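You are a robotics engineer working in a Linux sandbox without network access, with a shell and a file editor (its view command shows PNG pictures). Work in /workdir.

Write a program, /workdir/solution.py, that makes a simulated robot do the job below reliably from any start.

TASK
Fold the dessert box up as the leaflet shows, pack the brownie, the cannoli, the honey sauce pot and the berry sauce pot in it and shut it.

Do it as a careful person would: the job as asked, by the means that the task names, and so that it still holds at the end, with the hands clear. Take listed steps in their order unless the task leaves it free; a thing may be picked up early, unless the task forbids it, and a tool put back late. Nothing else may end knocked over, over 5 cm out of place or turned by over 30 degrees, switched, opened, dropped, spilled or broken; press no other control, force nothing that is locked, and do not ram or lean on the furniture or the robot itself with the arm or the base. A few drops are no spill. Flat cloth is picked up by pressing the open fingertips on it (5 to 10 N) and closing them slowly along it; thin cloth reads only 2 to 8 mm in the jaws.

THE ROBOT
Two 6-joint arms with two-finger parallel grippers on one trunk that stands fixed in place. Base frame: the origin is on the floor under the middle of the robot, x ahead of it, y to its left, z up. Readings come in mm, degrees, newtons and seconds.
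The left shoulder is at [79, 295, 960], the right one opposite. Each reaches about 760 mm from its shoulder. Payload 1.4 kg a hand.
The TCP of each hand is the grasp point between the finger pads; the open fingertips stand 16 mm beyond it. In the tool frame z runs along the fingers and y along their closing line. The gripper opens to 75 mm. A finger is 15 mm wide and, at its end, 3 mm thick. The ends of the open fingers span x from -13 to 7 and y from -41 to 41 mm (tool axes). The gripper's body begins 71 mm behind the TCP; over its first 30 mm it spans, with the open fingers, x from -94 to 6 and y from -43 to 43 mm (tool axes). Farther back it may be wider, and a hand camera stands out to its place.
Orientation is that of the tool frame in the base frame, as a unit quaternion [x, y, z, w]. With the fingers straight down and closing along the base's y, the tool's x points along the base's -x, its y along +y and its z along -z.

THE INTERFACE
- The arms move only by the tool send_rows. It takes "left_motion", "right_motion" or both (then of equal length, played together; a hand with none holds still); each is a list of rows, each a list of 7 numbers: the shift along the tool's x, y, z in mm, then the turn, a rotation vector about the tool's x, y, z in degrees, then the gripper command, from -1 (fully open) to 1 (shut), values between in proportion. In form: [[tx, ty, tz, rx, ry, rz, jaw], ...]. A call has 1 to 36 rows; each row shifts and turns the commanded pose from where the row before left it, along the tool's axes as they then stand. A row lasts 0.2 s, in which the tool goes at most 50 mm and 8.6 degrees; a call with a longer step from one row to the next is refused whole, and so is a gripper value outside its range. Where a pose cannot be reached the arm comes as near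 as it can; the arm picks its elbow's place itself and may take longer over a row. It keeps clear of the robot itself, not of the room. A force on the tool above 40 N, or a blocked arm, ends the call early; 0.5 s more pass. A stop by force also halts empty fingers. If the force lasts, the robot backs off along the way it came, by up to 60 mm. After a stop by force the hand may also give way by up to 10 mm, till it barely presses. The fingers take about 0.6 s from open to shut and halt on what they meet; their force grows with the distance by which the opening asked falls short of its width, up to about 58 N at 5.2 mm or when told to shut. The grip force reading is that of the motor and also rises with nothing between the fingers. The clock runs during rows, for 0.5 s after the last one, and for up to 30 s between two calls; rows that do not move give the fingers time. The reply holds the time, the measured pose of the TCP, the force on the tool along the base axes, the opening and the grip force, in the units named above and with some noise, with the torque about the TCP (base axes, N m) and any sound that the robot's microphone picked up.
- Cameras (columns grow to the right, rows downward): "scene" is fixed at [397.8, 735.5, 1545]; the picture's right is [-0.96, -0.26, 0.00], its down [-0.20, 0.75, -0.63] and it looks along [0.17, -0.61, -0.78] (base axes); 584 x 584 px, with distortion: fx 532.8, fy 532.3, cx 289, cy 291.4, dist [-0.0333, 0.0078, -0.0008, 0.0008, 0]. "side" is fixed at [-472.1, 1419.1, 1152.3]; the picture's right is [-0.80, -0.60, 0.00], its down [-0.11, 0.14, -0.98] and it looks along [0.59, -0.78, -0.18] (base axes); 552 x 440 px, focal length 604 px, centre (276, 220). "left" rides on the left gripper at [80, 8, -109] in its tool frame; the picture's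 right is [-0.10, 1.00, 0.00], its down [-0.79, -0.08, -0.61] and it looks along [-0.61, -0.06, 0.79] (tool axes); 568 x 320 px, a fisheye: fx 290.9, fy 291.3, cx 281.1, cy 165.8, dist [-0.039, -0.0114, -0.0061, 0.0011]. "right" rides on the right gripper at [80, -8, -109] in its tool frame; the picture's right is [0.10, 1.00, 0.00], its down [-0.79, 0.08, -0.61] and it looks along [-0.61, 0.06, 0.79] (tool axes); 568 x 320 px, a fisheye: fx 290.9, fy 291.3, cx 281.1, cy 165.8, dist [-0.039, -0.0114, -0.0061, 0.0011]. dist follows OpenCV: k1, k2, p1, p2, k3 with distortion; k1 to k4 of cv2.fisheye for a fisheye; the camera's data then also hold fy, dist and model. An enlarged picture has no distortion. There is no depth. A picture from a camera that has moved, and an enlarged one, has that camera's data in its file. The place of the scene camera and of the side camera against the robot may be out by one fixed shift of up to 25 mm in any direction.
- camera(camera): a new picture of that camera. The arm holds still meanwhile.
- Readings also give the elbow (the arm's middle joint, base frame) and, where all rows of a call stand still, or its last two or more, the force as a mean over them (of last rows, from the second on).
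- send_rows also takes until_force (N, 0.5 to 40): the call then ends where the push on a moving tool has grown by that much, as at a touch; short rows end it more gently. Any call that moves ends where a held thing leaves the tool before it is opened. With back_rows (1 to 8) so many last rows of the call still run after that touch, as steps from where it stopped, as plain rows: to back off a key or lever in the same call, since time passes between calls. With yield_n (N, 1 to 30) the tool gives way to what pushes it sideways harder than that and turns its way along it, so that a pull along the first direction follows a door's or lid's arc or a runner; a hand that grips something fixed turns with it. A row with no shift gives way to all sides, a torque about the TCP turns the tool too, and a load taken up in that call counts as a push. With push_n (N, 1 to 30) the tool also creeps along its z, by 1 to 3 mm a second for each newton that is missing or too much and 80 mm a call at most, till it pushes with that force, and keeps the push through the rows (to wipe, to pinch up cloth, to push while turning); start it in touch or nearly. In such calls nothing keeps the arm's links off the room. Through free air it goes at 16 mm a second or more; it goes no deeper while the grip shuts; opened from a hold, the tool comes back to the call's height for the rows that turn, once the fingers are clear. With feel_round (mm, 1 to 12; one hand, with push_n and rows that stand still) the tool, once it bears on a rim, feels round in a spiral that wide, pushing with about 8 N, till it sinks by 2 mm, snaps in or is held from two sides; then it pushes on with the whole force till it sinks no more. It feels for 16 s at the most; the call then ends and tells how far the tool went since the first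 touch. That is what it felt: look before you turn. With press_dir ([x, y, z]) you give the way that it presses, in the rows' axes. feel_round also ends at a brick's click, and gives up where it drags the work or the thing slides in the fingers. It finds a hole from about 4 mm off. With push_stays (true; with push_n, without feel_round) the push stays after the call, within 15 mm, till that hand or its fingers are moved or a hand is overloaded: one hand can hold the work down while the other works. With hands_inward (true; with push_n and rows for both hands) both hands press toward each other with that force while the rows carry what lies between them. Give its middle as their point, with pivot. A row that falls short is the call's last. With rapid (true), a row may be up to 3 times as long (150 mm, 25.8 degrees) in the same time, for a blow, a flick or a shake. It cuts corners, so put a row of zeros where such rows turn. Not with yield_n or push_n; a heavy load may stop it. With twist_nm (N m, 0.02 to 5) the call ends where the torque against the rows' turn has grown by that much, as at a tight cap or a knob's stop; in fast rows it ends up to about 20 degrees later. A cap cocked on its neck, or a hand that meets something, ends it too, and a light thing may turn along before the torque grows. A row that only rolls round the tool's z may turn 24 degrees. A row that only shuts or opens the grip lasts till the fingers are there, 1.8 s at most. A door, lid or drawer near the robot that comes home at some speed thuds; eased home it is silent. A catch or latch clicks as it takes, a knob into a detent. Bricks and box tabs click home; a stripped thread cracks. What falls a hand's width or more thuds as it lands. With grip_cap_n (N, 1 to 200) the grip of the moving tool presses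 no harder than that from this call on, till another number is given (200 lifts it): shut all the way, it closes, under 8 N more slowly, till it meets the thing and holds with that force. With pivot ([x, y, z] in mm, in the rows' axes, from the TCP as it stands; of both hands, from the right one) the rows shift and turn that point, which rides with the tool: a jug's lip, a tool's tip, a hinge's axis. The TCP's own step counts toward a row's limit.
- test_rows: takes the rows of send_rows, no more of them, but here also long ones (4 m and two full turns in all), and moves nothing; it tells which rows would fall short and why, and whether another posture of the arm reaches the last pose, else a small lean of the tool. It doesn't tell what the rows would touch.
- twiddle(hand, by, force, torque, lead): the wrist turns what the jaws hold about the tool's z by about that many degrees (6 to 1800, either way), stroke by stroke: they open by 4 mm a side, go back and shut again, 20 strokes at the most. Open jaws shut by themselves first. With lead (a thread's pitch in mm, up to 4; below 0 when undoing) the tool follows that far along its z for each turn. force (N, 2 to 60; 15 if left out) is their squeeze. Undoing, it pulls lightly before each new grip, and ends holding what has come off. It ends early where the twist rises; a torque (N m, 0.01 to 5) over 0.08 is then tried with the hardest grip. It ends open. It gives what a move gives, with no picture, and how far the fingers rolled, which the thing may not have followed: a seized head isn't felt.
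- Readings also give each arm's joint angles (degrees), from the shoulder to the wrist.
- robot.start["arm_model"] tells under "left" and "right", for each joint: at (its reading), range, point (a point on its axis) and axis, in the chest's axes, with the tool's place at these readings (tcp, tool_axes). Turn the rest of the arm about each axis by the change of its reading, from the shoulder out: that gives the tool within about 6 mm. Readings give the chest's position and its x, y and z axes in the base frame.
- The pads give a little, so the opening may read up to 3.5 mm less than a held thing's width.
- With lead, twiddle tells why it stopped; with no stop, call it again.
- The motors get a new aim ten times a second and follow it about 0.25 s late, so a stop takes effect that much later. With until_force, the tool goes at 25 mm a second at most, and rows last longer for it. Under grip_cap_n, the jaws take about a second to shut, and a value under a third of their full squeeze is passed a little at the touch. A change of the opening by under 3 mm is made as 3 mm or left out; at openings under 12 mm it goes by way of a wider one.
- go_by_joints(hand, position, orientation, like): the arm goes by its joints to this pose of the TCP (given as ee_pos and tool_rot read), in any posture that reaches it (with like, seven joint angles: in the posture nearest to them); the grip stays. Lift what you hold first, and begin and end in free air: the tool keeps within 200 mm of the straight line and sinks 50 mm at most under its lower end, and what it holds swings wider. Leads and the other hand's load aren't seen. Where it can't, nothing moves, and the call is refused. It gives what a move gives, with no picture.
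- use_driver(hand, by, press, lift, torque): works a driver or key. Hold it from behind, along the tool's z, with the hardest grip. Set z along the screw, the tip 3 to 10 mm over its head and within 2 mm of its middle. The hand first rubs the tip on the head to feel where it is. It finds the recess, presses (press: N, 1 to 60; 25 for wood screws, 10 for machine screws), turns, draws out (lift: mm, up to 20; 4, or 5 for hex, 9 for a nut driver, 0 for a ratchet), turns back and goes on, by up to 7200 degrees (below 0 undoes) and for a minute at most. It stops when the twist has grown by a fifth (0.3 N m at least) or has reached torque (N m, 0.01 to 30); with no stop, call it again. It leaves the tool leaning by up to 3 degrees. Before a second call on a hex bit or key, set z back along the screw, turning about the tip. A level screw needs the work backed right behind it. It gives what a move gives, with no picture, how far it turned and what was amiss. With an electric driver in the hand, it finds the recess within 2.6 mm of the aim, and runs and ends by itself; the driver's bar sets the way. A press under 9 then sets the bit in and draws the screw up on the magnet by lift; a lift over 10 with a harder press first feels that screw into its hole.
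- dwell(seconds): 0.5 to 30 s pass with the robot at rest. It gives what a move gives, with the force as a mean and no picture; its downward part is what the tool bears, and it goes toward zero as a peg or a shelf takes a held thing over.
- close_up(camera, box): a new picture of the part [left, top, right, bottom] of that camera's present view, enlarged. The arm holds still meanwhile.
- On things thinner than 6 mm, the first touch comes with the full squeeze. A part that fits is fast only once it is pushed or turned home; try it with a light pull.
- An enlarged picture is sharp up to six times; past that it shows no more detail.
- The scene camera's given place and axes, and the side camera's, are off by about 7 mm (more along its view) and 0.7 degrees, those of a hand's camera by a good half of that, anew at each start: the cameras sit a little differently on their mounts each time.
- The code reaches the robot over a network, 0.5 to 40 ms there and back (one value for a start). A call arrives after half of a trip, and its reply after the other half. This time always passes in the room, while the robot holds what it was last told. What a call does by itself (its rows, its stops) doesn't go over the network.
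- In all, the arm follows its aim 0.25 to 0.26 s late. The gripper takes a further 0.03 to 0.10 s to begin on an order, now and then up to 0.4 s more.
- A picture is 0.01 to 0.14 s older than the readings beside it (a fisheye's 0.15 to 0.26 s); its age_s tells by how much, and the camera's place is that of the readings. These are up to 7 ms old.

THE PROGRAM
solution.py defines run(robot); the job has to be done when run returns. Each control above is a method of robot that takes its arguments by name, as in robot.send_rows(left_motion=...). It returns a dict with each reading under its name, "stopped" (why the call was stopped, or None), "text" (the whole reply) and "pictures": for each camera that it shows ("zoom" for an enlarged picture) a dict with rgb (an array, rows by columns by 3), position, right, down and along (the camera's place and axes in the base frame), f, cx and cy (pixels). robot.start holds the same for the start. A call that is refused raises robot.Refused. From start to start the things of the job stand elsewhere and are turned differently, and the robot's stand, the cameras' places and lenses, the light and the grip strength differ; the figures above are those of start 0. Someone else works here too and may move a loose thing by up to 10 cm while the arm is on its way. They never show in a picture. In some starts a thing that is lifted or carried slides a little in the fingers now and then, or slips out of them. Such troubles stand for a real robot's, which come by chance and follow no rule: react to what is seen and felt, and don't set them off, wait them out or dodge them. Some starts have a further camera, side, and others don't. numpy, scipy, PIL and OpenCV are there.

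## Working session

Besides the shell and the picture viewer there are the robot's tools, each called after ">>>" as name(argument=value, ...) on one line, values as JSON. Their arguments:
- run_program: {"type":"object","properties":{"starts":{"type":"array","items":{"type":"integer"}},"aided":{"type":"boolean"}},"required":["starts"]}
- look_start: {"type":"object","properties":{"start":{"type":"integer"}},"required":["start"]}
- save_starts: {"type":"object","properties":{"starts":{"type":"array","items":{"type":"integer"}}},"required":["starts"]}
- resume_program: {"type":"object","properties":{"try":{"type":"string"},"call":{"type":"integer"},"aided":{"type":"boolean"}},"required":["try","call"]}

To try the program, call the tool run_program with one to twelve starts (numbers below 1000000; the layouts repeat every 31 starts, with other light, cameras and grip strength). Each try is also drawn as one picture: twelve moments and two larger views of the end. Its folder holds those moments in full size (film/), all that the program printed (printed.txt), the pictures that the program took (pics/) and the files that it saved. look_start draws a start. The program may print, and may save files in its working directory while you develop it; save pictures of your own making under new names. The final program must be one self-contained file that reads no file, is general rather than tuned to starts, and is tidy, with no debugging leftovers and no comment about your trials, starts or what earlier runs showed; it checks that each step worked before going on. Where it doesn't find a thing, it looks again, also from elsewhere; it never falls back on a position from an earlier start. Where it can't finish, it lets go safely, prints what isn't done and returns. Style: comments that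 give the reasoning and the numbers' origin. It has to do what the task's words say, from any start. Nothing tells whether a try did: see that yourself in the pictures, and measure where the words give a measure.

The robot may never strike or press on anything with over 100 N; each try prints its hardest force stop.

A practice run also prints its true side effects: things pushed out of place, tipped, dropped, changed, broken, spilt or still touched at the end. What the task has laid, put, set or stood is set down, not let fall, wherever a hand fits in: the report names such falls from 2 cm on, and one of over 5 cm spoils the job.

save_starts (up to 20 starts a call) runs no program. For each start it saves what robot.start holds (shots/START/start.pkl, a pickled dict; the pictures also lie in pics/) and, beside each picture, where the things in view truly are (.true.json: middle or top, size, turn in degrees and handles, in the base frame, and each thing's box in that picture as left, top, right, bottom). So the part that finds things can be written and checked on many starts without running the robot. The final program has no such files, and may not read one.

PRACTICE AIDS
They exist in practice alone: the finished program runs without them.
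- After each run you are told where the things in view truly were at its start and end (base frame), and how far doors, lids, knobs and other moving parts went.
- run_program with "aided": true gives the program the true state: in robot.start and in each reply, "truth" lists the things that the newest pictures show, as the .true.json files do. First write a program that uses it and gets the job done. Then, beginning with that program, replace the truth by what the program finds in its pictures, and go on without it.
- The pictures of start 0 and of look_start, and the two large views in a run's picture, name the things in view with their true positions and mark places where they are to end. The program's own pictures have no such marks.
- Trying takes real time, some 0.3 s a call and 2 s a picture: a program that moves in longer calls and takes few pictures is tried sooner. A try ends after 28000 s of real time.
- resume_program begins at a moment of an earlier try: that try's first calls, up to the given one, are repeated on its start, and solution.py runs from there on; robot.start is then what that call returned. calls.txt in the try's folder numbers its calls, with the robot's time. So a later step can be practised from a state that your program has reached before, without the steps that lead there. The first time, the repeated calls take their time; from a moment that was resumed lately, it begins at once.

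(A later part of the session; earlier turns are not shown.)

```bash
cd /workdir; cat dev/c6_job.py
```

```text
# ---------------------------------------------------------------- the job

# Where the arms reach the box best (x, y, yaw), from scanning their joints' room over the table.
# The search for a place begins there.
FOR_BACK = 385, 146, 50
FOR_FLAP = {'right': (420, 215, -4), 'left': (410, 90, 10)}
FOR_ROLL = {'right': (410, 130, 5), 'left': (410, 90, 10)}
FOR_PACKING = 415, 70, 15
FOR_SHUTTING = 435, 110, -20
UPPER = ['lid', 'flap', 'left wing', 'right wing']


class Job(Looker):

    def __init__(self, robot):
        super().__init__(robot)
        self.locked, self.packed, self.wares = set(), set(), {}

    # ------------------------------------------------------------ trying, and trying again

    def until(self, done, attempt, creases, tries=4):
        """Make attempts till `done` holds; after each, look at the creases that it may have changed."""
        for _ in range(tries):
            if done():
                return
            try:
                attempt()
            except Failed as why:
                print('trying again:', why)
                self.free_hands()
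            self.sense(creases)
        if not done():
            raise Failed('it did not take in %d tries' % tries)

    def folds(self, crease, least):
        return lambda: self.box.angles[crease] >= least

    def expect(self, angles):
        self.box = self.box.folded(angles)

    def free_hands(self):
        """Draw back each hand that does not hold the box."""
        if self.grip and self.grip.arm.width < 1:
            self.grip = None
        for arm in self.arms:
            near = resting(arm).to_box(self.box) < 20 or arm.pose()[0][2] < TABLE + 60
            if near and not (self.grip and self.grip.arm is arm):
                arm.load = arm.load[:0]
                try:
                    self.let_go(arm, min(75, arm.width + 20) if arm.width > 1 else 0)
                except Failed as why:
                    print('drawing back:', why)

    def best(self, plan):
        if plan.score < -25:
            raise Failed('no posture keeps clear')
        return plan.option

    def beside(self, arm):
        return resting(self.other(arm))

    # ------------------------------------------------------------ holding and sliding the box

    def take(self, grip):
        arm, (above, around, shut) = grip.arm, grip.approach(self.box)
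        self.park(self.other(arm))
        self.travel(arm, above)
        self.move({arm: [around]}, 120)
        self.settle(arm, 4)
        self.move({arm: [shut]}, 60, wait=3, grip_cap_n=200)
        if not (1 < arm.width < 7 if grip.wall == 'front' else 6 < arm.width < 15):
            raise Failed('the pinch on the %s wall is %.0f mm wide' % (grip.wall, arm.width))
        self.grip = grip
        self.move({arm: [grip.pose(self.box, min(90, self.box.angles['front'] + 24), 3), grip.pose(self.box, 90, 4)]}, 100)
        self.expect({'front': 90})

    def release(self):
        """Let go of the box. A front wall that will spring back is first eased part of the way."""
        grip, self.grip, loose = self.grip, None, not self.locked
        if grip:
            def path(angle):
                return [grip.pose(self.box, angle, 3), drawn_back(grip.pose(self.box, angle), 50)]
            eased = loose and grip.height > 10 and self.choose(grip.arm, [(0, 65), (6, 78), (12, 90)], path).option
            self.move({grip.arm: path(eased)[:1] if eased else [grip.pose(self.box)]}, 100)
            self.let_go(grip.arm, 50 if loose else 38)
            self.expect({'front': 46 if loose else 90})
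            self.sense(['front'])

    def carry(self, way):
        grip = self.grip
        self.park(self.other(grip.arm))
        self.move({grip.arm: [grip.pose(box, 90, 1) for box in way]}, 100, wait=1, grip_cap_n=200)
        self.box = way[-1].folded({'front': 90})

    def plan_fetch(self, options, way):
        """The best of these grips of one hand for sliding the box along a way."""
        def path(grip):
            return ((grip.approach(self.box) if grip is not self.grip else []) + [grip.pose(box) for box in way[::2]]
                    + [drawn_back(grip.pose(way[-1]), 50)])
        return self.choose(options[0][1].arm, options, path)

    def bring(self, place):
        """Slide the box to a place with whichever hand can, and let go. A wrist turns only so far,
        so a long way may take several grips."""
        for _ in range(4):
            if np.abs(place - self.box.place).max() < 1:
                break
            whole = self.route(place)

            def best_leg(choices):
                plans = [(self.plan_fetch(options, way), way) for way in (whole, whole[:7], whole[:5], whole[:3]) for options in choices]
                return max(plans, key=lambda pair: min(pair[0].score, 5) + pair[0].score / 10 + 3 * len(pair[1]))
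            plan, way = best_leg([[(0, self.grip)]]) if self.grip else (None, None)
            if not plan or plan.score < -20:
                self.release()
                plan, way = best_leg([grips(arm, 'front') for arm in self.arms])
                self.take(self.best(plan))
            self.carry(way)
            self.release()
            if way is whole:
                break
        self.release()

    def arrange(self, liked, work, holder=None, wall='front', angle=90):
        """Get the box to a place where `work(box, beside)` finds a good plan. There it is pressed
        on the table by the holder's pinch, or left to stand."""
        kept = self.grip if self.grip and (self.grip.arm, self.grip.wall) == (holder, wall) else None

        def rate(box):
            def held(grip):
                return [grip.pose(box, 90, 20)] + ([] if kept else [grip.approach(box)[1], grip.pose(box, lift=55)])
            if kept:
                hold = self.choose(holder, [(0, kept)], held)
                return min(hold.score, work(box, hold.sweep).score) if hold.score > -30 else hold.score, kept
            plan = work(box, None)
            if not holder or plan.score < -30:
                return plan.score, None
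            hold = self.choose(holder, grips(holder, wall), held, plan.sweep, [box], UPPER)
            return min(plan.score, hold.score), hold.option
        place, grip = self.site(np.array(liked), rate)
        if not holder:
            return self.bring(place)
        if not kept:
            self.release()
            if self.plan_fetch([(0, grip)], self.route(place)).score < 0:
                self.bring(place)
            self.take(grip)
        far = np.abs(place - self.box.place).max() > 1
        if far:
            self.carry(self.route(place))
        if far or not kept or abs(self.box.angles['front'] - angle) > 5 or not holder.force.any():
            self.move({holder: [grip.pose(self.box, angle, 19)]}, 60, wait=1)
            self.sense()

    # ------------------------------------------------------------ front wall and back wall

    def plan_stroke(self, arm, box, out, thumbs, top):
        options = [(i + abs(along) / 5, (np.array(thumb), (side, along)))
                   for i, thumb in enumerate(thumbs) for side in (1, -1) for along in (0, -10, 10, -20, 20)]
        return self.choose(arm, options, lambda o: stroke_path(box, out, o[0], top, o[1]))

    def curl(self, arm, out, option, top, squeezes, closed):
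        """Raise a panel that lies flat, stroke by stroke: squeeze its edge, roll the hand, open and
        roll back. The squeeze begins light, so that the card does not buckle or slide."""
        box, (thumb, posture) = self.box, option
        at = partial(stroke, box, out, posture)
        self.travel(arm, at(thumb + 45 * Z, -3, 75))
        aim = thumb.copy()
        for height in (14, 4):
            self.move({arm: [at(aim + height * Z, -3, 75)]}, 70)
            aim[:2] -= 0.8 * (box.tip(arm, -out) - thumb)[:2]
        self.move({arm: [at(aim, -3, 75, 4), at(aim, -3, 75, 21)]}, 40)
        thumb = np.array([*box.tip(arm, -out)[:2], CARD])
        for count, squeeze in enumerate(squeezes):
            press = 21 if squeeze < 20 else 17      # with a hard squeeze's share, the robot would feel 40 N
            self.move({arm: [at(thumb, -3, arm.width - 5, press, 0)]}, 60, wait=4, grip_cap_n=squeeze)
            if arm.width < closed and count == 0:
                raise Failed('the finger has missed the edge of the card')
            if arm.width > closed:
                self.move({arm: [at(thumb, top, arm.width, press, 0)]}, 65, wait=2)
            if arm.width < closed or count + 1 == len(squeezes):
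                return partial(at, thumb)
            self.move({arm: [at(thumb, top, arm.width, press, 75), at(thumb, -3, min(75, arm.width + 12), press, 75)]}, 85)

    def raise_front(self):
        """Curl the front wall up till the jaws pinch it; it stays at about 46 degrees."""
        thumbs = [(-60, y, CARD) for y in (55, 35, -40)]
        plans = {arm: self.plan_stroke(arm, self.box, -X, thumbs, 38) for arm in self.arms}
        arm = max(self.arms, key=lambda arm: plans[arm].score + 3 * arm.side)
        thumb, (side, along) = option = self.best(plans[arm])
        self.curl(arm, -X, option, 38, (10, 14, 20, 20, 20, 24, 24), 10)
        if not 1 < arm.width < 10:
            raise Failed('the front wall has not come up')
        self.grip = Grip(arm, 'front', side, -along, thumb[1], 4)
        self.box = self.grip.locate(self.box).folded({'front': 90})
        self.move({arm: [self.grip.pose(self.box, 90, 6)]}, 60, wait=2, grip_cap_n=40)

    def plan_flap(self, box):
        return self.plan_stroke(self.left, box, X, [(248, 40, CARD), (248, 10, CARD)], 48)

    def plan_back(self, box):
        """Plans of the left hand for swinging and bending the back wall, and of the right for holding."""
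        swing = self.choose(self.left, [(abs(a) / 10, (k, a)) for k in (1, -1) for a in (0, -10, 10, -20, 20)],
                            lambda o: sum(swing_parts(box, o), [])[1::2])
        over = self.choose(self.left, [(abs(a) / 10 + abs(t - 10) / 10, (k, a, t))
                                       for k in (1, -1) for a in (0, -10, 10, -20, 20) for t in (10, 0, 20)],
                           lambda o: ends(over_parts(box.folded({'back': 45}), o))[:-1])
        work = together(swing, over)
        if work.score < -30:
            return work, work
        towards = azimuth(box([20, -190, 0]) - self.right.points[0]) - box.place[2]
        options = [(1.5 * i + tilt / 20 + abs(aside) / 35, (point, towards + aside, tilt, roll))
                   for i, point in enumerate([(20, -190), (20, -215), (45, -205), (-15, -185)])
                   for tilt, aside in [*product((15, 28), (0, -35, 35)), (40, 0), (50, 0)] for roll in (0, -45, 45, -90, 90)]
        return work, self.choose(self.right, options, partial(hold_path, box), work.sweep,
                                 [box.folded({'back': a, 'flap': 65}) for a in range(80, 161, 16)], UPPER + ['back'])

    def arrange_for_back(self):
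        def work(box, _):
            plans = [self.plan_flap(box)] if box.angles['flap'] < 50 else []
            if not plans or plans[0].score > -30:
                plans += self.plan_back(box)
            return min(plans, key=lambda plan: plan.score)
        self.arrange(FOR_BACK, work)

    def raise_flap(self):
        """The back wall has no free edge to take it by, so the tuck flap is creased now, as a handle."""
        self.arrange_for_back()
        arm = self.left
        at = self.curl(arm, X, self.best(self.plan_flap(self.box)), 48, (7, 9, 14, 14, 16, 18), 22)
        self.dwell(3)
        self.move({arm: [at(48, arm.width, 21, 60), at(20, 60, 12), at(10, 60)]}, 100)
        p, R = arm.true(arm.goal)[:2]
        self.move({arm: [(p + 85 * Z, R, 70)]}, 150)
        self.expect({'flap': 66})

    def raise_back(self):
        """The right hand holds the blank down by its side flap; the left bends the back wall to 160."""
        self.arrange_for_back()
        left, right, box = *self.arms, self.box
        work, hold = self.plan_back(box)
        (swing, over), (above, press) = self.best(work), hold_path(box, self.best(hold))
        self.travel(right, above)
        self.move({right: [(press[0] + 14 * Z, press[1], 0)]}, 120)
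        p = press[0] - 0.8 * (right.pose()[0] - press[0]) * [1, 1, 0]      # make up for what the soft joints missed
        self.move({right: [(p, press[1], 0), (p, *press[1:])]}, 50)
        if box.angles['back'] < 30:
            above, around, pinch, up, down = swing_parts(box, swing)
            self.travel(left, above[0])
            self.move({left: around}, 100)
            self.move({left: pinch}, 60, wait=3, grip_cap_n=200)
            if not 1 < left.width < 7:
                raise Failed('the pinch has missed the tuck flap')
            self.move({left: up}, 150)
            self.dwell(3)
            self.move({left: down}, 170)
            self.let_go(left, 60, 75)
            self.expect({'back': 44, 'flap': 62})
            self.sense(['back', 'flap'])
        parts = over_parts(self.box, over)
        self.travel(left, parts[0][0])
        self.move({left: parts[1] + parts[2]}, 150)
        self.push(left, parts[3:8], 120, 18)
        self.dwell(13)
        self.move({left: parts[8]}, 150)
        self.let_go(right, 0, 60)
        self.expect({'back': 100, 'left back ear': -42, 'right back ear': -42})

    # ------------------------------------------------------------ the side walls

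    def holder(self, arm):
        """The hand and the wall that hold the box while this arm works on its own side."""
        return self.other(arm), 'front' if arm is self.right else 'right'

    def plan_ear(self, arm, wall, box, beside):
        if wall == 'front':
            options = [(abs(roll) / 30 + abs(last + 80) / 10, (-65, last, tilt, roll, roll + more))
                       for roll in (0, 30, -30, 60) for more in (30, 0) for tilt in (25, 35) for last in (-80, -60)]
        else:
            options = enumerate([(-80, -20, 50, 90, 90), (-80, -20, 58, 90, 60), (-80, -35, 58, 90, 90), (-80, -20, 50, 90, 60),
                                 (-80, 0, 50, 90, 30), (-65, -20, 50, 90, 60)])
        box = box.folded({'front': 85})
        return self.choose(arm, options, lambda o: ends(ear_parts(box, arm, wall, o))[:-2], beside, [box], UPPER + ['back'])

    def plan_sweep(self, arm, box, beside):
        options = [(abs(abs(a) - 10) / 10, (k, a)) for k in (1, -1) for a in (0, 10, -10, 20, -20, 30, -30)]

        def path(option):
            parts = sweep_parts(box, arm, option)
            return [parts[1][0]] + ends(parts)[:-1]
        return self.choose(arm, options, path, beside, [box.folded({'back': 88})], UPPER)

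    def arrange_for_flap(self, arm, angle):
        def work(box, beside):
            plans = [self.plan_sweep(arm, box, beside)]
            for wall in ('back', 'front'):
                if plans[-1].score > -30 and box.angles['%s %s ear' % (arm.name, wall)] < 75:
                    plans.append(self.plan_ear(arm, wall, box, beside))
            return together(*plans)
        self.arrange(FOR_FLAP[arm.name], work, *self.holder(arm), angle)

    def fold_ear(self, arm, wall):
        """A loose front wall is held at 85 meanwhile: upright, its ear would wedge on the side flap."""
        self.arrange_for_flap(arm, 90 if self.locked else 85)
        above, behind, *push, away = ear_parts(self.box, arm, wall, self.best(self.plan_ear(arm, wall, self.box, self.beside(arm))))
        self.travel(arm, above[0])
        self.move({arm: behind}, 150)
        self.settle(arm, 4)
        self.push(arm, push, 100, 5)
        self.dwell(9)
        self.move({arm: away}, 200)
        self.expect({'%s %s ear' % (arm.name, wall): 92})

    def lift_side(self, arm):
        """The holder tips the box, so that a fingertip gets under the side flap. A loose front wall
        leans out at first, which lifts its ear off the flap; then its edge stops the flap upright."""
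        self.arrange_for_flap(arm, 91 if self.locked else 85)
        grip, box, leant = self.grip, self.box, 91 if self.locked else 80
        option, before = self.best(self.plan_sweep(arm, box, self.beside(arm))), grip.locate(box).place
        parts = sweep_parts(box, arm, option)
        self.travel(arm, parts[0][0])
        self.move({grip.arm: [grip.pose(box, 91, lift=lift) for lift in (0, 25, 55)]}, 80)
        self.move({arm: parts[1]}, 100)
        self.move({grip.arm: [grip.pose(box, 91, lift=25), grip.pose(box, leant, 2), grip.pose(box, leant, 19)], arm: parts[2]}, 70, wait=1)
        self.box = box.at(box.place + grip.locate(box).place - before)
        parts = sweep_parts(self.box, arm, option)
        self.push(arm, parts[3:5], 120, 6)
        self.move({grip.arm: [grip.pose(box, 91, 19)]}, 100)
        self.push(arm, parts[5:8], 120, 10)
        self.dwell(3)
        self.move({arm: parts[8]}, 170)
        self.expect({'front': 90, arm.name + ' outer': 48, arm.name + ' top': 52, arm.name + ' inner': 6})

    def plan_roll(self, arm, box, beside):
        options = [(abs(a - 35) / 8 + abs(t - 30) / 10 + abs(x) / 10, (a, t, x)) for a in (35, 45) for t in (20, 30, 40) for x in (0, -10)]
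        return self.choose(arm, options, lambda o: ends(roll_parts(box, arm, o)) + [palm(box, arm, 95, 24, -6, 9)],
                           beside, [box.folded({'back': 90})], UPPER)

    def roll_side(self, arm):
        """Roll the inner wall down and press on the fold: its two tabs click home at about 25 N."""
        self.arrange(FOR_ROLL[arm.name], partial(self.plan_roll, arm), *self.holder(arm), 90 if self.locked else 94)
        box, name, self.clicks = self.box, arm.name, 0
        parts = roll_parts(box, arm, self.best(self.plan_roll(arm, box, self.beside(arm))))
        self.travel(arm, parts[0][0])
        self.move({arm: parts[1]}, 120, grip_cap_n=200)
        self.push(arm, parts[2:4], 120, 12)
        self.move({arm: parts[4]}, 50)
        for _ in range(4):      # the tabs scrape over the floor; lifting a little between squeezes frees them
            self.move({arm: parts[5]}, 60, wait=3)
            if arm.width < 11.5:
                break
        p, R = arm.pose()
        on = partial(palm, box, arm, arm.side * box.local(p + R @ [6, 0, -45])[1])
        try:
            for path in ([on(4, -3, 0), on(24, -4, 0)], [on(24, -5, 34)], [on(32, -7, 34)]):
                if self.clicks < 2:
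                    self.move({arm: path}, 45, wait=3, grip_cap_n=10)
            p, R = on(0, 0, 34)[:2]
            self.move({arm: [on(0, 0, 34, 5), (p - 85 * R[:, 2] + 15 * Z, R, 34)]}, 150)
        finally:
            if self.clicks >= 2:
                self.locked.add(name)
                self.expect({name + ' ' + part: 90 for part in ('outer', 'top', 'inner', 'front ear', 'back ear')})

    def fold_side(self, arm):
        """An ear that stands out by more than 15 degrees wedges the side flap down."""
        name = arm.name
        flap = [name + ' outer', name + ' top', name + ' inner']

        def attempt():
            angles = self.box.angles
            if angles[flap[0]] > 28 and sum(angles[crease] for crease in flap) > 75:
                return self.roll_side(arm)
            for wall in ('back', 'front'):
                if angles['%s %s ear' % (name, wall)] < 75:
                    return self.fold_ear(arm, wall)
            self.lift_side(arm)
        self.until(lambda: name in self.locked, attempt, flap + [name + ' back ear', name + ' front ear', 'back'], 10)

    # ------------------------------------------------------------ packing

    def plan_lean(self, box, beside):
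        options = [(abs(towards + 55) / 10 + abs(tilt - 65) / 10, (towards, tilt, roll))
                   for towards in (-55, -45, -65) for tilt in (65, 55, 75) for roll in (0, 30, -30)]
        return self.choose(self.left, options, lambda o: ends(lean_parts(box, o)), beside, [box.folded({'lid': -32})], ['left top', 'left wing', 'flap'])

    def lean_lid(self):
        """The tuck flap hangs over the box, in the way of the wrist; so the lid is leant back for packing."""
        arm = self.left
        self.arrange(FOR_ROLL['left'], self.plan_lean, *self.holder(arm))
        parts = lean_parts(self.box, self.best(self.plan_lean(self.box, self.beside(arm))))
        self.travel(arm, parts[0][0])
        self.move({arm: parts[1]}, 120)
        self.push(arm, parts[2:5], 80, 8)
        self.dwell(5)
        self.move({arm: parts[5]}, 120)
        self.expect({'lid': -18})

    def plan_packing(self, box, _):
        plans = []
        for name in WARES.keys() - self.packed:
            plans += [self.choose(self.right, [(0, 15)], lambda tilt: pack_path(box, name, tilt, WARES[name].width + 10), None, [box], UPPER),
                      self.plan_pick(name, *self.wares[name], box)]
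        return min(plans, key=lambda plan: plan.score)

    def plan_pick(self, name, foot, yaw, box):
        """Tilted much as the thing will be set down. The cannoli's long side and a side of the
        brownie lie along `heading`."""
        arm, away = self.right, azimuth(foot - self.right.points[0])
        if name == 'cannoli':
            options = [(abs(lean + 16) / 5 + abs(tilt - 12) / 10, (heading, tilt, lean))
                       for heading in (yaw, yaw + 180) for lean in (-8, -16, -24, -30) for tilt in (0, 12, 24)]
        elif name == 'brownie':
            options = [(abs(tilt - 32) / 4, (yaw + 90 * k, tilt, 0)) for k in range(4) for tilt in (24, 32, 40)]
        else:
            options = [(abs(tilt - 17) / 4 + abs(aside) / 30, (away + aside, tilt, 0))
                       for aside in (0, -30, 30, -60, 60, -90, 90) for tilt in (7, 17, 27, 35)]
        return self.choose(arm, options, lambda o: [clasp(foot + up * Z, *o, 70) for up in (75, 0)], None, [box], things=False)

    def pack(self, name):
        arm, ware = self.right, WARES[name]
        if not self.packed or self.grip:
            self.wares = {name: self.find(name) for name in WARES.keys() - self.packed}
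            self.arrange(FOR_PACKING, self.plan_packing)
        gap, (foot, yaw) = 46 if name == 'cannoli' else 70, self.find(name)
        self.park(self.left)
        for _ in range(4):      # till the thing is seen, from close by, where the hand has come for it
            option, before = self.best(self.plan_pick(name, foot, yaw, self.box)), (foot, yaw)
            self.travel(arm, clasp(foot + 75 * Z, *option, gap))
            foot, yaw = self.find(name, arm)
            if np.linalg.norm(foot - before[0]) < 15:
                break
        turned = (yaw - before[1] + 45) % 90 - 45 if 'pot' not in name else 0
        at = lambda up, gap: clasp(foot + up * Z, option[0] + turned, *option[1:], gap)
        self.move({arm: [at(45, gap), at(24, gap)]}, 120)
        self.settle(arm)
        self.move({arm: [at(4, gap)]}, 60)
        self.settle(arm)
        self.move({arm: [at(0, gap)]}, 30)
        self.move({arm: [at(0, 0)]}, wait=9, grip_cap_n=ware.squeeze)
        width = arm.width
        if not ware.width - 9 < width < ware.width + 9:
            raise Failed('the jaws are %.0f mm wide on the %s' % (width, name))
        arm.load = np.array([(x * (ware.length - ware.width) / 2, 0, -6, ware.width / 2) for x in (-1, 0, 1)])
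        self.move({arm: [at(80, 0)]}, 100)
        above, *way, low, down = pack_path(self.box, name, option[1], 0)
        self.travel(arm, above)
        self.settle(arm)
        self.move({arm: way}, 80)
        self.settle(arm)
        self.move({arm: [low]}, 50)
        self.settle(arm)
        self.move({arm: [down, (down[0] - 2 * Z, *down[1:])]}, 25, wait=1)
        if arm.width < width - 6:
            raise Failed('the %s has slipped out' % name)
        arm.load = arm.load[:0]
        self.packed.add(name)
        self.move({arm: [(down[0] + up * Z, down[1], width + 11) for up in (-1.5, -1, -0.5, 0)]}, 25, wait=1)
        self.move({arm: [(p, R, width + 11) for p, R, *_ in [(down[0] + 25 * Z, down[1]), *way, above]]}, 90)

    # ------------------------------------------------------------ the lid

    def plan_wing(self, arm, box, beside):
        options = [(abs(tilt - 70) / 8 + abs(aside) / 8, (tilt, aside)) for tilt in (70, 62, 78) for aside in (15, 0, -15)]
        return self.choose(arm, options, lambda o: ends(wing_parts(box, arm, o)), beside, [box], ['flap'])

    def fold_wing(self, arm):
        self.arrange(FOR_ROLL['left'] if arm is self.left else FOR_SHUTTING, partial(self.plan_wing, arm), *self.holder(arm))
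        parts = wing_parts(self.box, arm, self.best(self.plan_wing(arm, self.box, self.beside(arm))))
        self.travel(arm, parts[0][0])
        self.move({arm: parts[1]}, 120)
        self.settle(arm, 3)
        self.push(arm, parts[2:6], 100, 10)
        self.move({arm: parts[6]}, 80, wait=3, grip_cap_n=200)
        self.move({arm: parts[7]}, 60)
        self.dwell(6)
        self.move({arm: parts[8]}, 120)
        self.expect({arm.name + ' wing': 102, 'lid': 0})

    def plan_lower(self, box):
        return self.choose(self.left, [(abs(a + 30) / 10, a) for a in (-15, -30, -45)], lambda a: ends(lower_parts(box, a)))

    def plan_shut(self, box):
        """Plans of the left hand for the flap, and of the right for backing the box."""
        work = self.choose(self.left, [(abs(a + 20) / 10, (k, a)) for k in (1, -1) for a in (-15, -30)], lambda o: ends(shut_parts(box, o)))
        if work.score < -30:
            return work, work
        options = [(abs(towards - 105) / 15 + abs(tilt - 45) / 15 + abs(roll + 45) / 45, (towards, tilt, roll))
                   for towards in (90, 75, 105) for tilt in (30, 45, 60) for roll in (0, 45, -45)]
        return work, self.choose(self.right, options, lambda o: [back_stop(box, o, 25, up=38), back_stop(box, o, 15), back_stop(box, o, 0, 5)],
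                                 Sweep(self.left, work.sweep.steps[1:10]), [box], ['lid', 'right wing', 'right outer'])

    def arrange_for_lid(self):
        def work(box, _):
            plans = [self.plan_lower(box)] if box.angles['lid'] < 28 else []
            return min(plans + list(self.plan_shut(box.folded({'lid': max(38, box.angles['lid'])}))), key=lambda plan: plan.score)
        self.arrange(FOR_SHUTTING, work)

    def lower_lid(self):
        self.arrange_for_lid()
        arm = self.left
        above, over, down, away = lower_parts(self.box, self.best(self.plan_lower(self.box)))
        self.park(self.right)
        self.travel(arm, above[0])
        self.move({arm: over}, 100)
        self.settle(arm, 3)
        self.move({arm: down}, 60)
        self.dwell(4)
        self.move({arm: away}, 80)
        self.expect({'lid': 38, 'flap': 68})

    def shut_lid(self):
        left, right, box = *self.arms, self.box
        work, stop = self.plan_shut(box)
        parts, behind = shut_parts(box, self.best(work)), partial(back_stop, box, self.best(stop))
        self.travel(right, behind(25, up=38))
        self.move({right: [behind(15)]}, 100)
        self.settle(right, 3)
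        self.move({right: [behind(4)]}, 50)
        self.travel(left, parts[0][0])
        self.move({left: parts[1]}, 100)
        self.settle(left)
        onward, extra = box.R @ rot(-Y, 62) @ X, np.zeros(6)
        for part, force in zip(parts[2:9], (0.5, 2.5, 5, 5, 5, 5, 5)):
            self.move({left: [(*step[:3], step[3] + extra) for step in part], right: [behind(0, force)]}, 50, wait=1)
            extra[:3] += 0.6 * onward * (left.missing() @ onward)
        self.move({left: parts[9], right: [behind(), behind(12)]}, 50)
        self.move({left: parts[10]}, 50)
        self.dwell(5)
        self.move({left: parts[11]}, 80)
        self.move({right: [behind(25, up=38)]}, 100)
        self.expect({'lid': 90, 'flap': 90, 'left wing': 92, 'right wing': 92})

    # ------------------------------------------------------------ all of it

    def steps(self):
        """What is to be done, in order: each as its name and a function."""
        def step(done, attempt, *creases):
            return partial(self.until, done, attempt, creases)
        yield 'finding the blank', step(lambda: self.table, self.look_round)
        yield 'the front wall', step(self.folds('front', 38), self.raise_front, 'front')
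        yield 'the tuck flap', step(self.folds('flap', 52), self.raise_flap, 'flap')
        yield 'the back wall', step(self.folds('back', 92), self.raise_back, 'back', 'lid', 'left back ear', 'right back ear')
        for arm in self.arms[::-1]:
            yield 'the %s wall' % arm.name, partial(self.fold_side, arm)
        yield 'leaning the lid back', step(lambda: self.box.angles['lid'] < -10, self.lean_lid, 'lid')
        for name in WARES:
            yield 'packing the ' + name, step(partial(self.packed.__contains__, name), partial(self.pack, name))
        for arm in self.arms:
            yield 'the %s wing' % arm.name, step(self.folds(arm.name + ' wing', 94), partial(self.fold_wing, arm), arm.name + ' wing', 'lid')
        yield 'lowering the lid', step(self.folds('lid', 28), self.lower_lid, 'lid', 'flap')
        yield 'shutting the lid', step(self.folds('lid', 85), self.shut_lid, 'lid', 'flap')

    def finish(self):
        """Let go of everything and take the hands away."""
        for action in (self.release, self.free_hands, partial(self.park, self.left), partial(self.park, self.right)):
            try:
                action()
            except (Failed, self.robot.Refused) as why:
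                print('taking the hands away:', why)


def run(robot):
    job = Job(robot)
    steps = list(job.steps())
    for i, (name, step) in enumerate(steps):
        try:
            step()
        except (Failed, robot.Refused) as why:
            print('Stopped (%s). Not done: %s.' % (why, ', '.join(name for name, _ in steps[i:])))
            break
    else:
        print('The box is folded, packed and shut.')
    job.finish()
```

```bash
cd /workdir; cat dev/c3_plan.py dev/c5_see.py; cat dev/dbg.py
```

```text
# ---------------------------------------------------------------- planning

ARM_GAP = 22    # the robot's own check between the arms is this much wider than my balls at worst
AMPLE = 20      # more clearance than this counts no more
Plan = namedtuple('Plan', 'score option sweep')


class Sweep:
    """All the balls of an arm along its way, given as (joint readings, gap, force) steps."""

    def __init__(self, arm, steps):
        def balls(poses):
            each = [arm_balls(arm, *pose) for pose in poses]
            return np.vstack([b[0] for b in each]), np.concatenate([b[1] for b in each])
        self.arm, self.steps = arm, steps
        real = [step[:2] for step in steps]
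        aimed = [(q + arm.lead(q, force), gap) for q, gap, force in steps if force.any()]
        self.centres, self.radii = balls(real)
        self.claimed = balls(real + aimed) if aimed else (self.centres, self.radii)     # the robot checks the aims
        self.room = min(arm.room(q) for q, _ in real + aimed)

    def to_arm(self, other):
        (a, r), (b, s) = self.claimed, other.claimed
        return (cdist(a, b) - r[:, None] - s).min() - ARM_GAP

    def to_box(self, box, panels=PANELS, thicker=0):
        """Clearance from these panels; balls up to radius `thicker` (the fingers' ends) may touch."""
        use = self.radii > thicker
        return (box.distance(self.centres[use], panels) - self.radii[use]).min()

    def to_room(self, table, above=0):
        """Clearance of the hand's body from the table top, and of all from the things on it and
        from the robot's own shelf (x under 160, z from 800 to 865)."""
        x, _, z = self.centres.T
        shelf = np.hypot(np.maximum(x - 160, 0), np.maximum(np.abs(z - 832) - 33, 0)) - 17
        top = np.where((self.radii > 9) | (above > 0), z - TABLE - above - 5, np.inf)
        things = table.clearance(self.centres) + 5 if table else np.inf
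        return (np.minimum(np.minimum(shelf, top), things) - self.radii).min()


def resting(arm):
    return Sweep(arm, [(arm.goal, arm.gap, arm.force)])


def together(*plans):
    """Several plans of one arm as one."""
    score = min(plan.score for plan in plans)
    if score == -np.inf:
        return Plan(score, None, None)
    steps = [step for plan in plans for step in plan.sweep.steps]
    return Plan(score, [plan.option for plan in plans], Sweep(plans[0].sweep.arm, steps))


def reach(arm, p, R):
    """Joint readings for a pose, or None."""
    away = p - arm.points[0]
    for roll in (50, -50):
        seed = np.array([0, 30, 85, 60, 90, roll], float)
        seed[0] = arm.at[0] + np.sign(arm.axes[0, 2]) * (azimuth(away) - azimuth(arm.points[3] - arm.points[0]))
        q = arm.solve(p, R, seed)
        if q is not None:
            return q


def follow(arm, path, q=None):
    """Steps (joint readings, gap, force) at the poses of a path, or None where one is out of reach."""
    steps = []
    for p, R, gap, force in path:
        q = reach(arm, p, R) if q is None else arm.solve(p, R, q)
        if q is None:
            return None
        steps.append((q, gap, force))
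    return steps


def ends(parts):
    return [part[-1] for part in parts]


def drawn_back(step, by):
    """The same step of a path, farther back along the fingers."""
    p, R, gap, _ = step
    return p - by * R[:, 2], R, gap, NO_FORCE


def parked(arm):
    """A pose out of the other arm's way and out of the view of the box."""
    return np.array([270, arm.side * 430, TABLE + 200]), rot(Z, arm.side * 20) @ DOWN


class Planner(Rig):
    """Chooses postures, ways through the air and places for the box."""

    def __init__(self, robot):
        super().__init__(robot)
        self.box = self.table = self.grip = None

    def choose(self, arm, options, path, beside=None, boxes=(), panels=PANELS, things=True):
        """The best of these (price, option) pairs: its path keeps farthest from the joints' limits,
        the room, the other arm (`beside`) and these panels of the boxes. A score of 0 means just clear."""
        best = Plan(-np.inf, None, None)
        for price, option in sorted(options, key=lambda pair: pair[0]):
            if AMPLE - price <= best.score:
                break
            steps = follow(arm, path(option))
            if steps is None:
                continue
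            sweep = Sweep(arm, steps)
            score = min(AMPLE, 2 * (sweep.room - 6), sweep.to_room(things and self.table))
            if beside and score - price > best.score:
                score = min(score, sweep.to_arm(beside))
            for box in boxes:
                if score - price > best.score:
                    score = min(score, sweep.to_box(box, panels, 4) + (10 if len(boxes) == 1 else 0))
            if score - price > best.score:
                best = Plan(score - price, option, sweep)
        return best

    def site(self, liked, rate):
        """The best place for the box near the liked one, and the option that `rate` gave there.
        The box stays where it is if that will do."""
        stride = np.array([15, 20, 6])
        places = np.array([self.box.place] + [liked + stride * v for v in product(range(-4, 7), range(-6, 10), range(-5, 6))])
        price = 0.7 * np.linalg.norm((places - liked) / stride, axis=1)
        price[0] = -8
        hope, enough = np.full(len(places), 12.0), 12.0
        best, rated = (-np.inf, None, None), 0
        while rated < 60:
            i = (hope - price).argmax()
            if hope[i] - price[i] <= best[0] + 1:
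                break
            score, option = self.table.room_for(self.box.at(places[i])) - 10, None
            steep = 25
            if score - price[i] > best[0] + 1 and score > -12:
                reached, option = rate(self.box.at(places[i]))
                steep = steep if score < reached else 8
                score, rated = min(score, enough, max(reached, -30)), rated + 1
                if reached > -30 and score - price[i] > best[0]:
                    best = score - price[i], places[i], option
            # A place is hardly much better than its neighbour, which spares rating most of them.
            hope = np.minimum(hope, score + steep * np.linalg.norm((places - places[i]) / stride, axis=1))
            hope[i] = -np.inf
        if best[1] is None:
            raise Failed('no place for the box is in reach')
        return best[1:]

    def route(self, place):
        """The box on its way to a place: straight there, or in a bow that keeps it off the other things."""
        def way(bow):
            return [self.box.at(self.box.place + t * (place - self.box.place) + 4 * t * (1 - t) * bow)
                    for t in np.linspace(0, 1, 9)]

        def merit(bow):
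            return min(15, *map(self.table.room_for, way(bow)[1:-1])) - 0.03 * np.linalg.norm(bow)
        bows = [np.array(v) for v in product((0, -25, 25), (0, 30, 60), (0, -10, 10))]
        return way(bows[0] if merit(bows[0]) == 15 else max(bows, key=merit))

    def travel(self, arm, pose, wait=0):
        """Bring a hand through free air to a pose, round the box and the other arm."""
        gap = pose[2] if len(pose) > 2 else arm.gap
        q, idle = reach(arm, *pose[:2]), self.other(arm)
        if q is None:
            raise Failed('the %s arm does not reach %s' % (arm.name, np.round(pose[0])))
        busy = idle.force.any() or self.grip and self.grip.arm is idle
        if not busy and Sweep(arm, [(q, gap, NO_FORCE)]).to_arm(resting(idle)) < 10:
            self.park(idle)
        other = resting(idle)
        if arm.lost:
            self.regain(arm)

        def clearance(q):
            sweep = Sweep(arm, [(q, g, NO_FORCE) for g in {arm.gap, gap}])
            return min(sweep.to_arm(other) + 15, sweep.to_box(self.box), sweep.to_room(self.table, 20) + 15)
        nodes = [arm.goal, q, reach(arm, *parked(arm))]
        for end in nodes[:2]:
            p, R = arm.true(end)[:2]
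            home, aside = unit((arm.points[0] - p) * [1, 1, 0]), arm.side * Y
            for shift in (-70 * R[:, 2], 70 * Z, 150 * Z, 100 * Z + 90 * home, 190 * Z + 90 * home,
                          100 * Z + 130 * aside, 130 * aside + 60 * home):
                nodes.append(arm.solve(p + shift, R, end))
        nodes = [n for n in nodes if n is not None]
        slack = [min(25, clearance(n)) for n in nodes[:2]] + [25] * len(nodes)
        length = cdist(*[np.array(nodes) * [8, 7, 5, 3, 3, 2]] * 2)     # roughly mm at the hand
        cost, checked = length + 30, set()
        while True:     # shortest route; its legs are looked at only when they are wanted
            before = dijkstra(cost, indices=1, return_predecessors=True)[1]
            route = [0]
            while route[-1] != 1:
                route.append(before[route[-1]])
            legs = [leg for leg in zip(route, route[1:]) if leg not in checked]
            if not legs:
                break
            for i, j in legs:
                t = np.linspace(0, 1, int(length[i, j] / 25) + 3)[1:-1]
                wanted = np.minimum(22, np.interp(t, [0, 0.3, 0.7, 1], [slack[i], 22, 22, slack[j]])) - 3
                line = nodes[i] + t[:, None] * (nodes[j] - nodes[i])
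                short = max(w - clearance(v) for w, v in zip(wanted, line))
                cost[i, j] = cost[j, i] = length[i, j] + 30 + 100 * max(short, 0)
                checked |= {(i, j), (j, i)}
        self.swing(arm, [nodes[i] for i in route[1:]], gap, wait)

    def park(self, arm):
        if np.linalg.norm(arm.true(arm.goal)[0] - parked(arm)[0]) > 5:
            self.travel(arm, parked(arm))


# ---------------------------------------------------------------- looking

class Looker(Planner):
    """Takes the pictures, and keeps the knowledge of the box up to date."""

    def __init__(self, robot):
        super().__init__(robot)
        self.fixed = {name: View(robot.start['pictures'][name]) for name in ('scene', 'side') if name in robot.start['pictures']}
        self.mounts = {}    # of each fixed camera: how its true place differs from the given one
        self.parting = {}   # of each camera: the tint between card and table

    def enlarged(self, name, middle, half):
        """A picture from a fixed camera of what lies within `half` of a point."""
        whole = self.fixed[name]
        pixel, size = whole.project(middle), np.array(whole.rgb.shape[1::-1])
        half = half * whole.f[0] / np.linalg.norm(middle - whole.p) * size / size[0]
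        corners = np.r_[np.clip(pixel - half, 0, size - 40), np.clip(pixel + half, 40, size)]
        view = View(self.robot.close_up(camera=name, box=corners.tolist())['pictures']['zoom'])
        if name in self.mounts:
            shift, W = self.mounts[name]
            view.p, view.R = view.p + shift, W @ view.R
        view.name = name
        return view

    def viewpoints(self, arm, count=6):
        """Postures, as unlike as can be, from which the hand's camera sees the blank."""
        rng, box = np.random.default_rng(0), self.box
        heading, options = azimuth(box.p - arm.points[0]), []
        for _ in range(300):
            R = rot(Z, heading) @ turn([rng.uniform(-30, 30), rng.uniform(-40, 15), 0]) @ rot(Z, rng.uniform(-85, 85)) @ DOWN
            sight = R @ arm.mount[1][:, 2]
            camera = box([rng.uniform(-40, 80), rng.uniform(-100, 100), 0]) - sight * rng.uniform(260, 330)
            p = camera - R @ arm.mount[0]
            if p[2] > TABLE + 90 and camera[2] > TABLE + 130 and 230 < p[0] < box.p[0] + 120 and sight[2] < -0.55:
                q = arm.solve(p, R, arm.goal)
                if q is not None and arm.room(q) > 8 and Sweep(arm, [(q, 75, NO_FORCE)]).to_room(None, 45) > 20:
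                    options.append(q)
        chosen = sorted(options, key=lambda q: np.abs(q - arm.goal).max())[:1]
        while len(chosen) < min(count, len(options)):
            chosen.append(max(options, key=lambda q: min(np.linalg.norm((q - c) * [1, 1, 1, 1, 1, 0.6]) for c in chosen)))
        return chosen

    def survey(self, arm):
        """Pictures of the blank from this hand, by which the arm is calibrated."""
        views, postures = [], self.viewpoints(arm)
        while postures:
            q = postures.pop(int(np.argmin([np.abs(q - arm.goal).max() for q in postures])))
            self.swing(arm, [q], wait=2)
            view = self.look(arm)
            if fit_camera(view, self.box, (40, 25, 16, 8, 4, 3) if len(views) < 2 else (12, 6, 3)):
                views.append(view)
                left_over = calibrate(arm, views, self.box)
        self.swing(arm, [arm.solve(*parked(arm), arm.goal)])
        if len(views) < 4 or left_over > 2.5:
            raise Failed('the %s arm is not calibrated' % arm.name)
        return views

    def look_round(self):
        """Find the blank, calibrate arms and cameras against it, and map the table."""
        first = [self.look(arm) for arm in self.arms]
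        self.move({arm: [parked(arm)] for arm in self.arms}, 240)
        scene = View(self.robot.camera(camera='scene')['pictures']['scene'])
        self.box = find_blank(first + [scene])
        if self.box is None:
            raise Failed('the blank is not in sight')
        views = {arm: self.survey(arm) for arm in self.arms[::-1]}
        # The first guess of the blank's place is some cm out, which both arms' errors have taken up.
        for _ in range(2):
            errors = np.mean([arm.errors for arm in self.arms], 0)
            xy = (self.box.p - MIDDLE - errors[6:9]) @ rot(Z, errors[11]) + MIDDLE
            self.box = Box((*xy[:2], self.box.place[2] - errors[11]))
            for arm in self.arms:
                calibrate(arm, views[arm], self.box)
        seen = [view for arm in self.arms for view in views[arm]]
        for view in seen:
            view.p, view.R = camera_place(view, view.arm.errors)
        self.parting = {arm.name: np.median([view.parting for view in views[arm]]) for arm in self.arms}
        self.mounts = {}
        for name in self.fixed:
            view = self.enlarged(name, self.box([90, 0, 0]), 330)
            p, R = view.p, view.R
            if fit_camera(view, self.box, (50, 30, 16, 8, 4, 3), (15, 0.7)):
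                self.mounts[name], self.parting[name] = (view.p - p, view.R @ R.T), view.parting
        if 'scene' in self.mounts:
            shift, W = self.mounts['scene']
            scene.p, scene.R, scene.parting = scene.p + shift, W @ scene.R, self.parting['scene']
            seen.append(scene)
        self.table = Table(np.any([sort_colours(from_above(view), view.parting)[0] for view in seen], 0), self.box)

    def watch(self, arm, point, distance, around=0, dip=48):
        """A picture of a point from this hand, from about that far round from the side of the arm's
        base and that steeply. The point comes to lie between the tips of the open fingers."""
        def path(option):
            heading, down, roll = option
            sight = rot(Z, heading) @ rot(Y, down) @ X
            R = rot(sight, roll) @ leaning(heading, 57 - down)
            return [(point - distance * sight - R @ arm.mount[0], R, 75, NO_FORCE)]
        heading = azimuth(point - arm.points[0]) + around
        options = [(abs(a) / 8 + abs(d) / 5 + abs(roll) / 15, (heading + a, dip + d, roll))
                   for a in (0, -20, 20, -40, 40) for d in (0, 12, 24) for roll in (0, -30, 30)]
        plan = self.choose(arm, options, path, resting(self.other(arm)), [self.box])
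        if plan.score < 0:
            return None
        self.travel(arm, path(plan.option)[0], wait=2)
        return self.look(arm)

    def sense(self, creases=()):
        raise NotImplementedError

    def find(self, name, hand=False):
        raise NotImplementedError


# ================================================================ development harness
import pickle, os, time, glob, sys, traceback
np.set_printoptions(precision=1, suppress=True, linewidth=200)
SH={'front wall':'F','back wall':'B','right front ear':'rfe','left front ear':'lfe','right back ear':'rbe','left back ear':'lbe','right outer wall':'rO','left outer wall':'lO','right wall top':'rT','left wall top':'lT','right inner wall':'rI','left inner wall':'lI','lid':'lid','tuck flap':'tuck','right lid wing':'rw','left lid wing':'lw'}
LONG={'F':'front','B':'back','lid':'lid','tuck':'flap'}
for n in ('left','right'): LONG.update({n[0]+k:n+' '+v for k,v in dict(fe='front ear',be='back ear',O='outer',T='top',I='inner',w='wing').items()})
SHORT={v:k for k,v in LONG.items()}
import builtins
def print(*a,**k):
    with open('my.txt','a') as f: builtins.print(*a,file=f)
def startno(): return int(re.findall(r'start(\d+)',os.getcwd())[-1])
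def pack_view(v):
    d={k:x for k,x in v.__dict__.items() if k not in('smooth','arm','rgb') and not k.startswith('_')}; d['png']=cv2.imencode('.png',v.rgb)[1]
    if hasattr(v,'arm'): d['name']=v.arm.name
    return d
class Proxy:
    def __init__(s,robot): s.r=robot; s.n=0; s.start=robot.start; s.Refused=robot.Refused; s.things={}; s.angles={}; s.when={}; s.log=[]; s.t=robot.start.get('time_s',0); s.job=None; s.take(robot.start)
    def take(s,r):
        for t in r.get('truth',[]):
            s.things[t['name']]=t
            if 'now' in t and t['name'][12:] in SH: k=LONG[SH[t['name'][12:]]]; s.angles[k]=t['now']; s.when[k]=s.n
    def __getattr__(s,k):
        f=getattr(s.r,k)
        def g(**kw):
            s.n+=1; r=f(**kw); s.take(r); s.t=r.get('time_s',s.t)
            if 'left_ee_pos' in r and s.job:
                fr=sys._getframe(1); names=[]
                while fr: names.append((fr.f_code.co_name,fr.f_lineno)); fr=fr.f_back
                where=[n for n in names if n[0] not in('send','move','swing','push','dwell','settle')][:2]; b=s.things.get('dessert box',{})
                s.log.append(dict(n=s.n,t=s.t,where=where,angles=dict(s.angles),box=(*b.get('centre',()),b.get('yaw',0)+90,b.get('tilt')),believed=s.job.box and s.job.box.place,T=s.job.T,
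                    wares={k:(*s.things[k]['centre'],s.things[k]['yaw'],s.things[k].get('tilt')) for k in WARES if k in s.things},
                    r={k:v for k,v in r.items() if k not in('pictures','truth','text')},arms={a.name:(a.goal,a.force,a.gap,a.errors) for a in s.job.arms}))
                extra=[x for x in r['text'].split('\n') if x and not x.startswith(('left_','right_','chest','time_s','left joints','right joints','stops so far','truth'))]
                if extra: print('  !!',s.n,where[0][0],*[e[:110] for e in extra])
            return r
        return g
class Lab(Job):
    TRUTH=True; DATA=True; STOP=None
    def __init__(s,robot):
        s.no=startno(); px=Proxy(robot); s.index=0; s.T=np.zeros(3); s.count=0; s.aided='truth' in robot.start
        if px.t>0.01:
            fs=[f for f in sorted(glob.glob('/workdir/dev/ck/%d_*.pkl'%s.no),key=os.path.getmtime) if abs(float(f.split('_')[-1][:-4])-px.t)<0.3]
            ck=pickle.load(open(fs[-1],'rb')); cur=px.start; px.start=ck.pop('start'); Job.__init__(s,px); s.reply=cur; px.n=ck.pop('n'); px.angles={**ck.pop('true_angles'),**px.angles}
            for a in s.arms: a.__dict__.update(ck.pop(a.name)); a.read(cur)
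            s.box=Box(*ck.pop('box')); s.table=Table.__new__(Table); s.table.__dict__.update(ck.pop('table')); g=ck.pop('grip')
            if g: s.grip=Grip.__new__(Grip); s.grip.__dict__.update(g); s.grip.arm=getattr(s,g['arm'])
            s.__dict__.update(ck)
        else: Job.__init__(s,px)
        px.job=s
    def state(s):
        ck={k:v for k,v in s.__dict__.items() if k not in('robot','left','right','arms','reply','fixed','box','table','grip','aided','no') and not k.startswith('_')}
        ck.update(n=s.robot.n,true_angles=s.robot.angles,box=(s.box.place,s.box.angles),table=s.table and s.table.__dict__,grip=s.grip and {**s.grip.__dict__,'arm':s.grip.arm.name},**{a.name:dict(a.__dict__) for a in s.arms})
        return ck
    def mark(s):
        s.dwell(0.5); os.makedirs('/workdir/dev/ck',exist_ok=True)
        pickle.dump({**s.state(),'start':s.robot.start},open('/workdir/dev/ck/%d_%d_%.1f.pkl'%(s.no,s.index,s.robot.t),'wb')); pickle.dump(s.robot.log,open('log.pkl','wb'))
        return 'call %d t%.0f'%(s.robot.n,s.robot.t)
    def ours(s,xy,yaw): return (*(rot(Z,s.T[2])@(np.array([*xy[:2],TABLE])-MIDDLE)+MIDDLE)[:2]+s.T[:2],yaw+s.T[2])
    def true_box(s):
        b=s.robot.things['dessert box']; return Box(s.ours(b['centre'],b['yaw']+90),{**s.box.angles,**{k:v for k,v in s.robot.angles.items() if s.robot.when.get(k,-9)>=s._n0}})
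    def true_ware(s,name):
        t=s.robot.things[name]; x,y,yaw=s.ours(t['centre'],t['yaw']); return np.array([x,y,t['foot_top_z'][0]]),yaw
    def record(s,kind,views,**more):
        if not s.DATA: return
        st=s.state(); st.pop('table'); s.count+=1
        pickle.dump(dict(kind=kind,views=[pack_view(v) for v in views],state=st,things=dict(s.robot.things),age={k:s.robot.n-v for k,v in s.robot.when.items()},**more),open('see%03d.pkl'%s.count,'wb'))
    def look_round(s):
        t=time.process_time(); Job.look_round(s)
        if s.aided:
            b=s.robot.things['dessert box']; s.T=np.array([0,0,s.box.place[2]-b['yaw']-90.]); s.T[:2]=s.box.place[:2]-s.ours(b['centre'],0)[:2]
        print('found',s.box.place,'T',s.T,'edge',s.table.edge,list(s.mounts),'cpu %.0f'%(time.process_time()-t))
        cv2.imwrite('table.png',np.uint8(np.clip(s.table.field*2+100,0,255))[::-1,::-1])
    def survey(s,arm):
        views=Job.survey(s,arm); s.record('survey',views); return views
    def sense(s,creases=()):
        if not s.table: return
        s._n0=s.robot.n; prior=s.box; free=[a for a in s.arms if not (s.grip and s.grip.arm is a) and not a.force.any()]; mid=s.box([20,0,60]); views=[]
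        true=s.true_box(); s.box=true
        for a in free:
            if len(free)<2 or resting(a).to_box(s.box)<120: views.append(s.watch(a,mid,380,-25*a.side))
        views=[v for v in views if v]+[s.enlarged(n,mid,290 if not s.locked else 240) for n in s.fixed]+[s.look(a) for a in s.arms if a not in free]
        true=s.true_box(); s.box=prior; s.record('sense',views,creases=creases,true=(true.place,true.angles)); s.box=true
        if s.grip: s.grip.at=true.tip(s.grip.arm)[int(s.grip.wall=='front')]
        print(' ',sys._getframe(1).f_code.co_name,'box',true.place.round(),'off',(true.place-prior.place).round(),' '.join('%s=%.0f%s'%(SHORT[k],v,'?'*(s.robot.when.get(k,-9)<s._n0)) for k,v in true.angles.items() if k in creases or abs(v-prior.angles[k])>9),*([s.mark()] if sys._getframe(1).f_code.co_name=='until' else []))
    def find(s,name,hand=None):
        foot,yaw=s.true_ware(name)
        if hand: s.dwell(0.5); views=[s.look(hand),s.enlarged('scene',foot,70)]
        elif sys._getframe(1).f_code.co_name=='pack' and name=='brownie' and not s.packed and s.grip is None:
            views=[v for v in [s.watch(s.right,foot,330,0,62)] if v]+[s.enlarged('scene',foot,220)]
        else: return foot,yaw
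        s.record('find',views,name=name,true={k:s.true_ware(k) for k in WARES}); return s.true_ware(name)
    def site(s,liked,rate):
        sc={}
        def r(b): v=rate(b); sc[tuple(b.place)]=v[0]; return v
        out=Job.site(s,liked,r)
        if np.abs(out[0]-s.box.place).max()>1: print('  site (%d,%d,%d) %.0f/%.0f n%d'%(*out[0],sc[tuple(out[0])],s.table.room_for(s.box.at(out[0])),len(sc)))
        return out
    def best(s,plan):
        if plan.score<0: print('  [%s %.0f]'%(sys._getframe(1).f_code.co_name,plan.score))
        return Job.best(s,plan)
def run(robot):
    job=LAB(robot); steps=list(job.steps())
    try:
        for job.index in range(job.index,len(steps)):
            name,step=steps[job.index]
            if job.STOP==name: return
            print('#',name,flush=True); step()
        print('DONE'); job.finish()
    except (Failed,robot.Refused) as why: print('STOPPED',why); job.finish()
    except Exception: print(traceback.format_exc()[-900:])
    finally: pickle.dump(job.robot.log,open('log.pkl','wb'))
LAB=Lab
```

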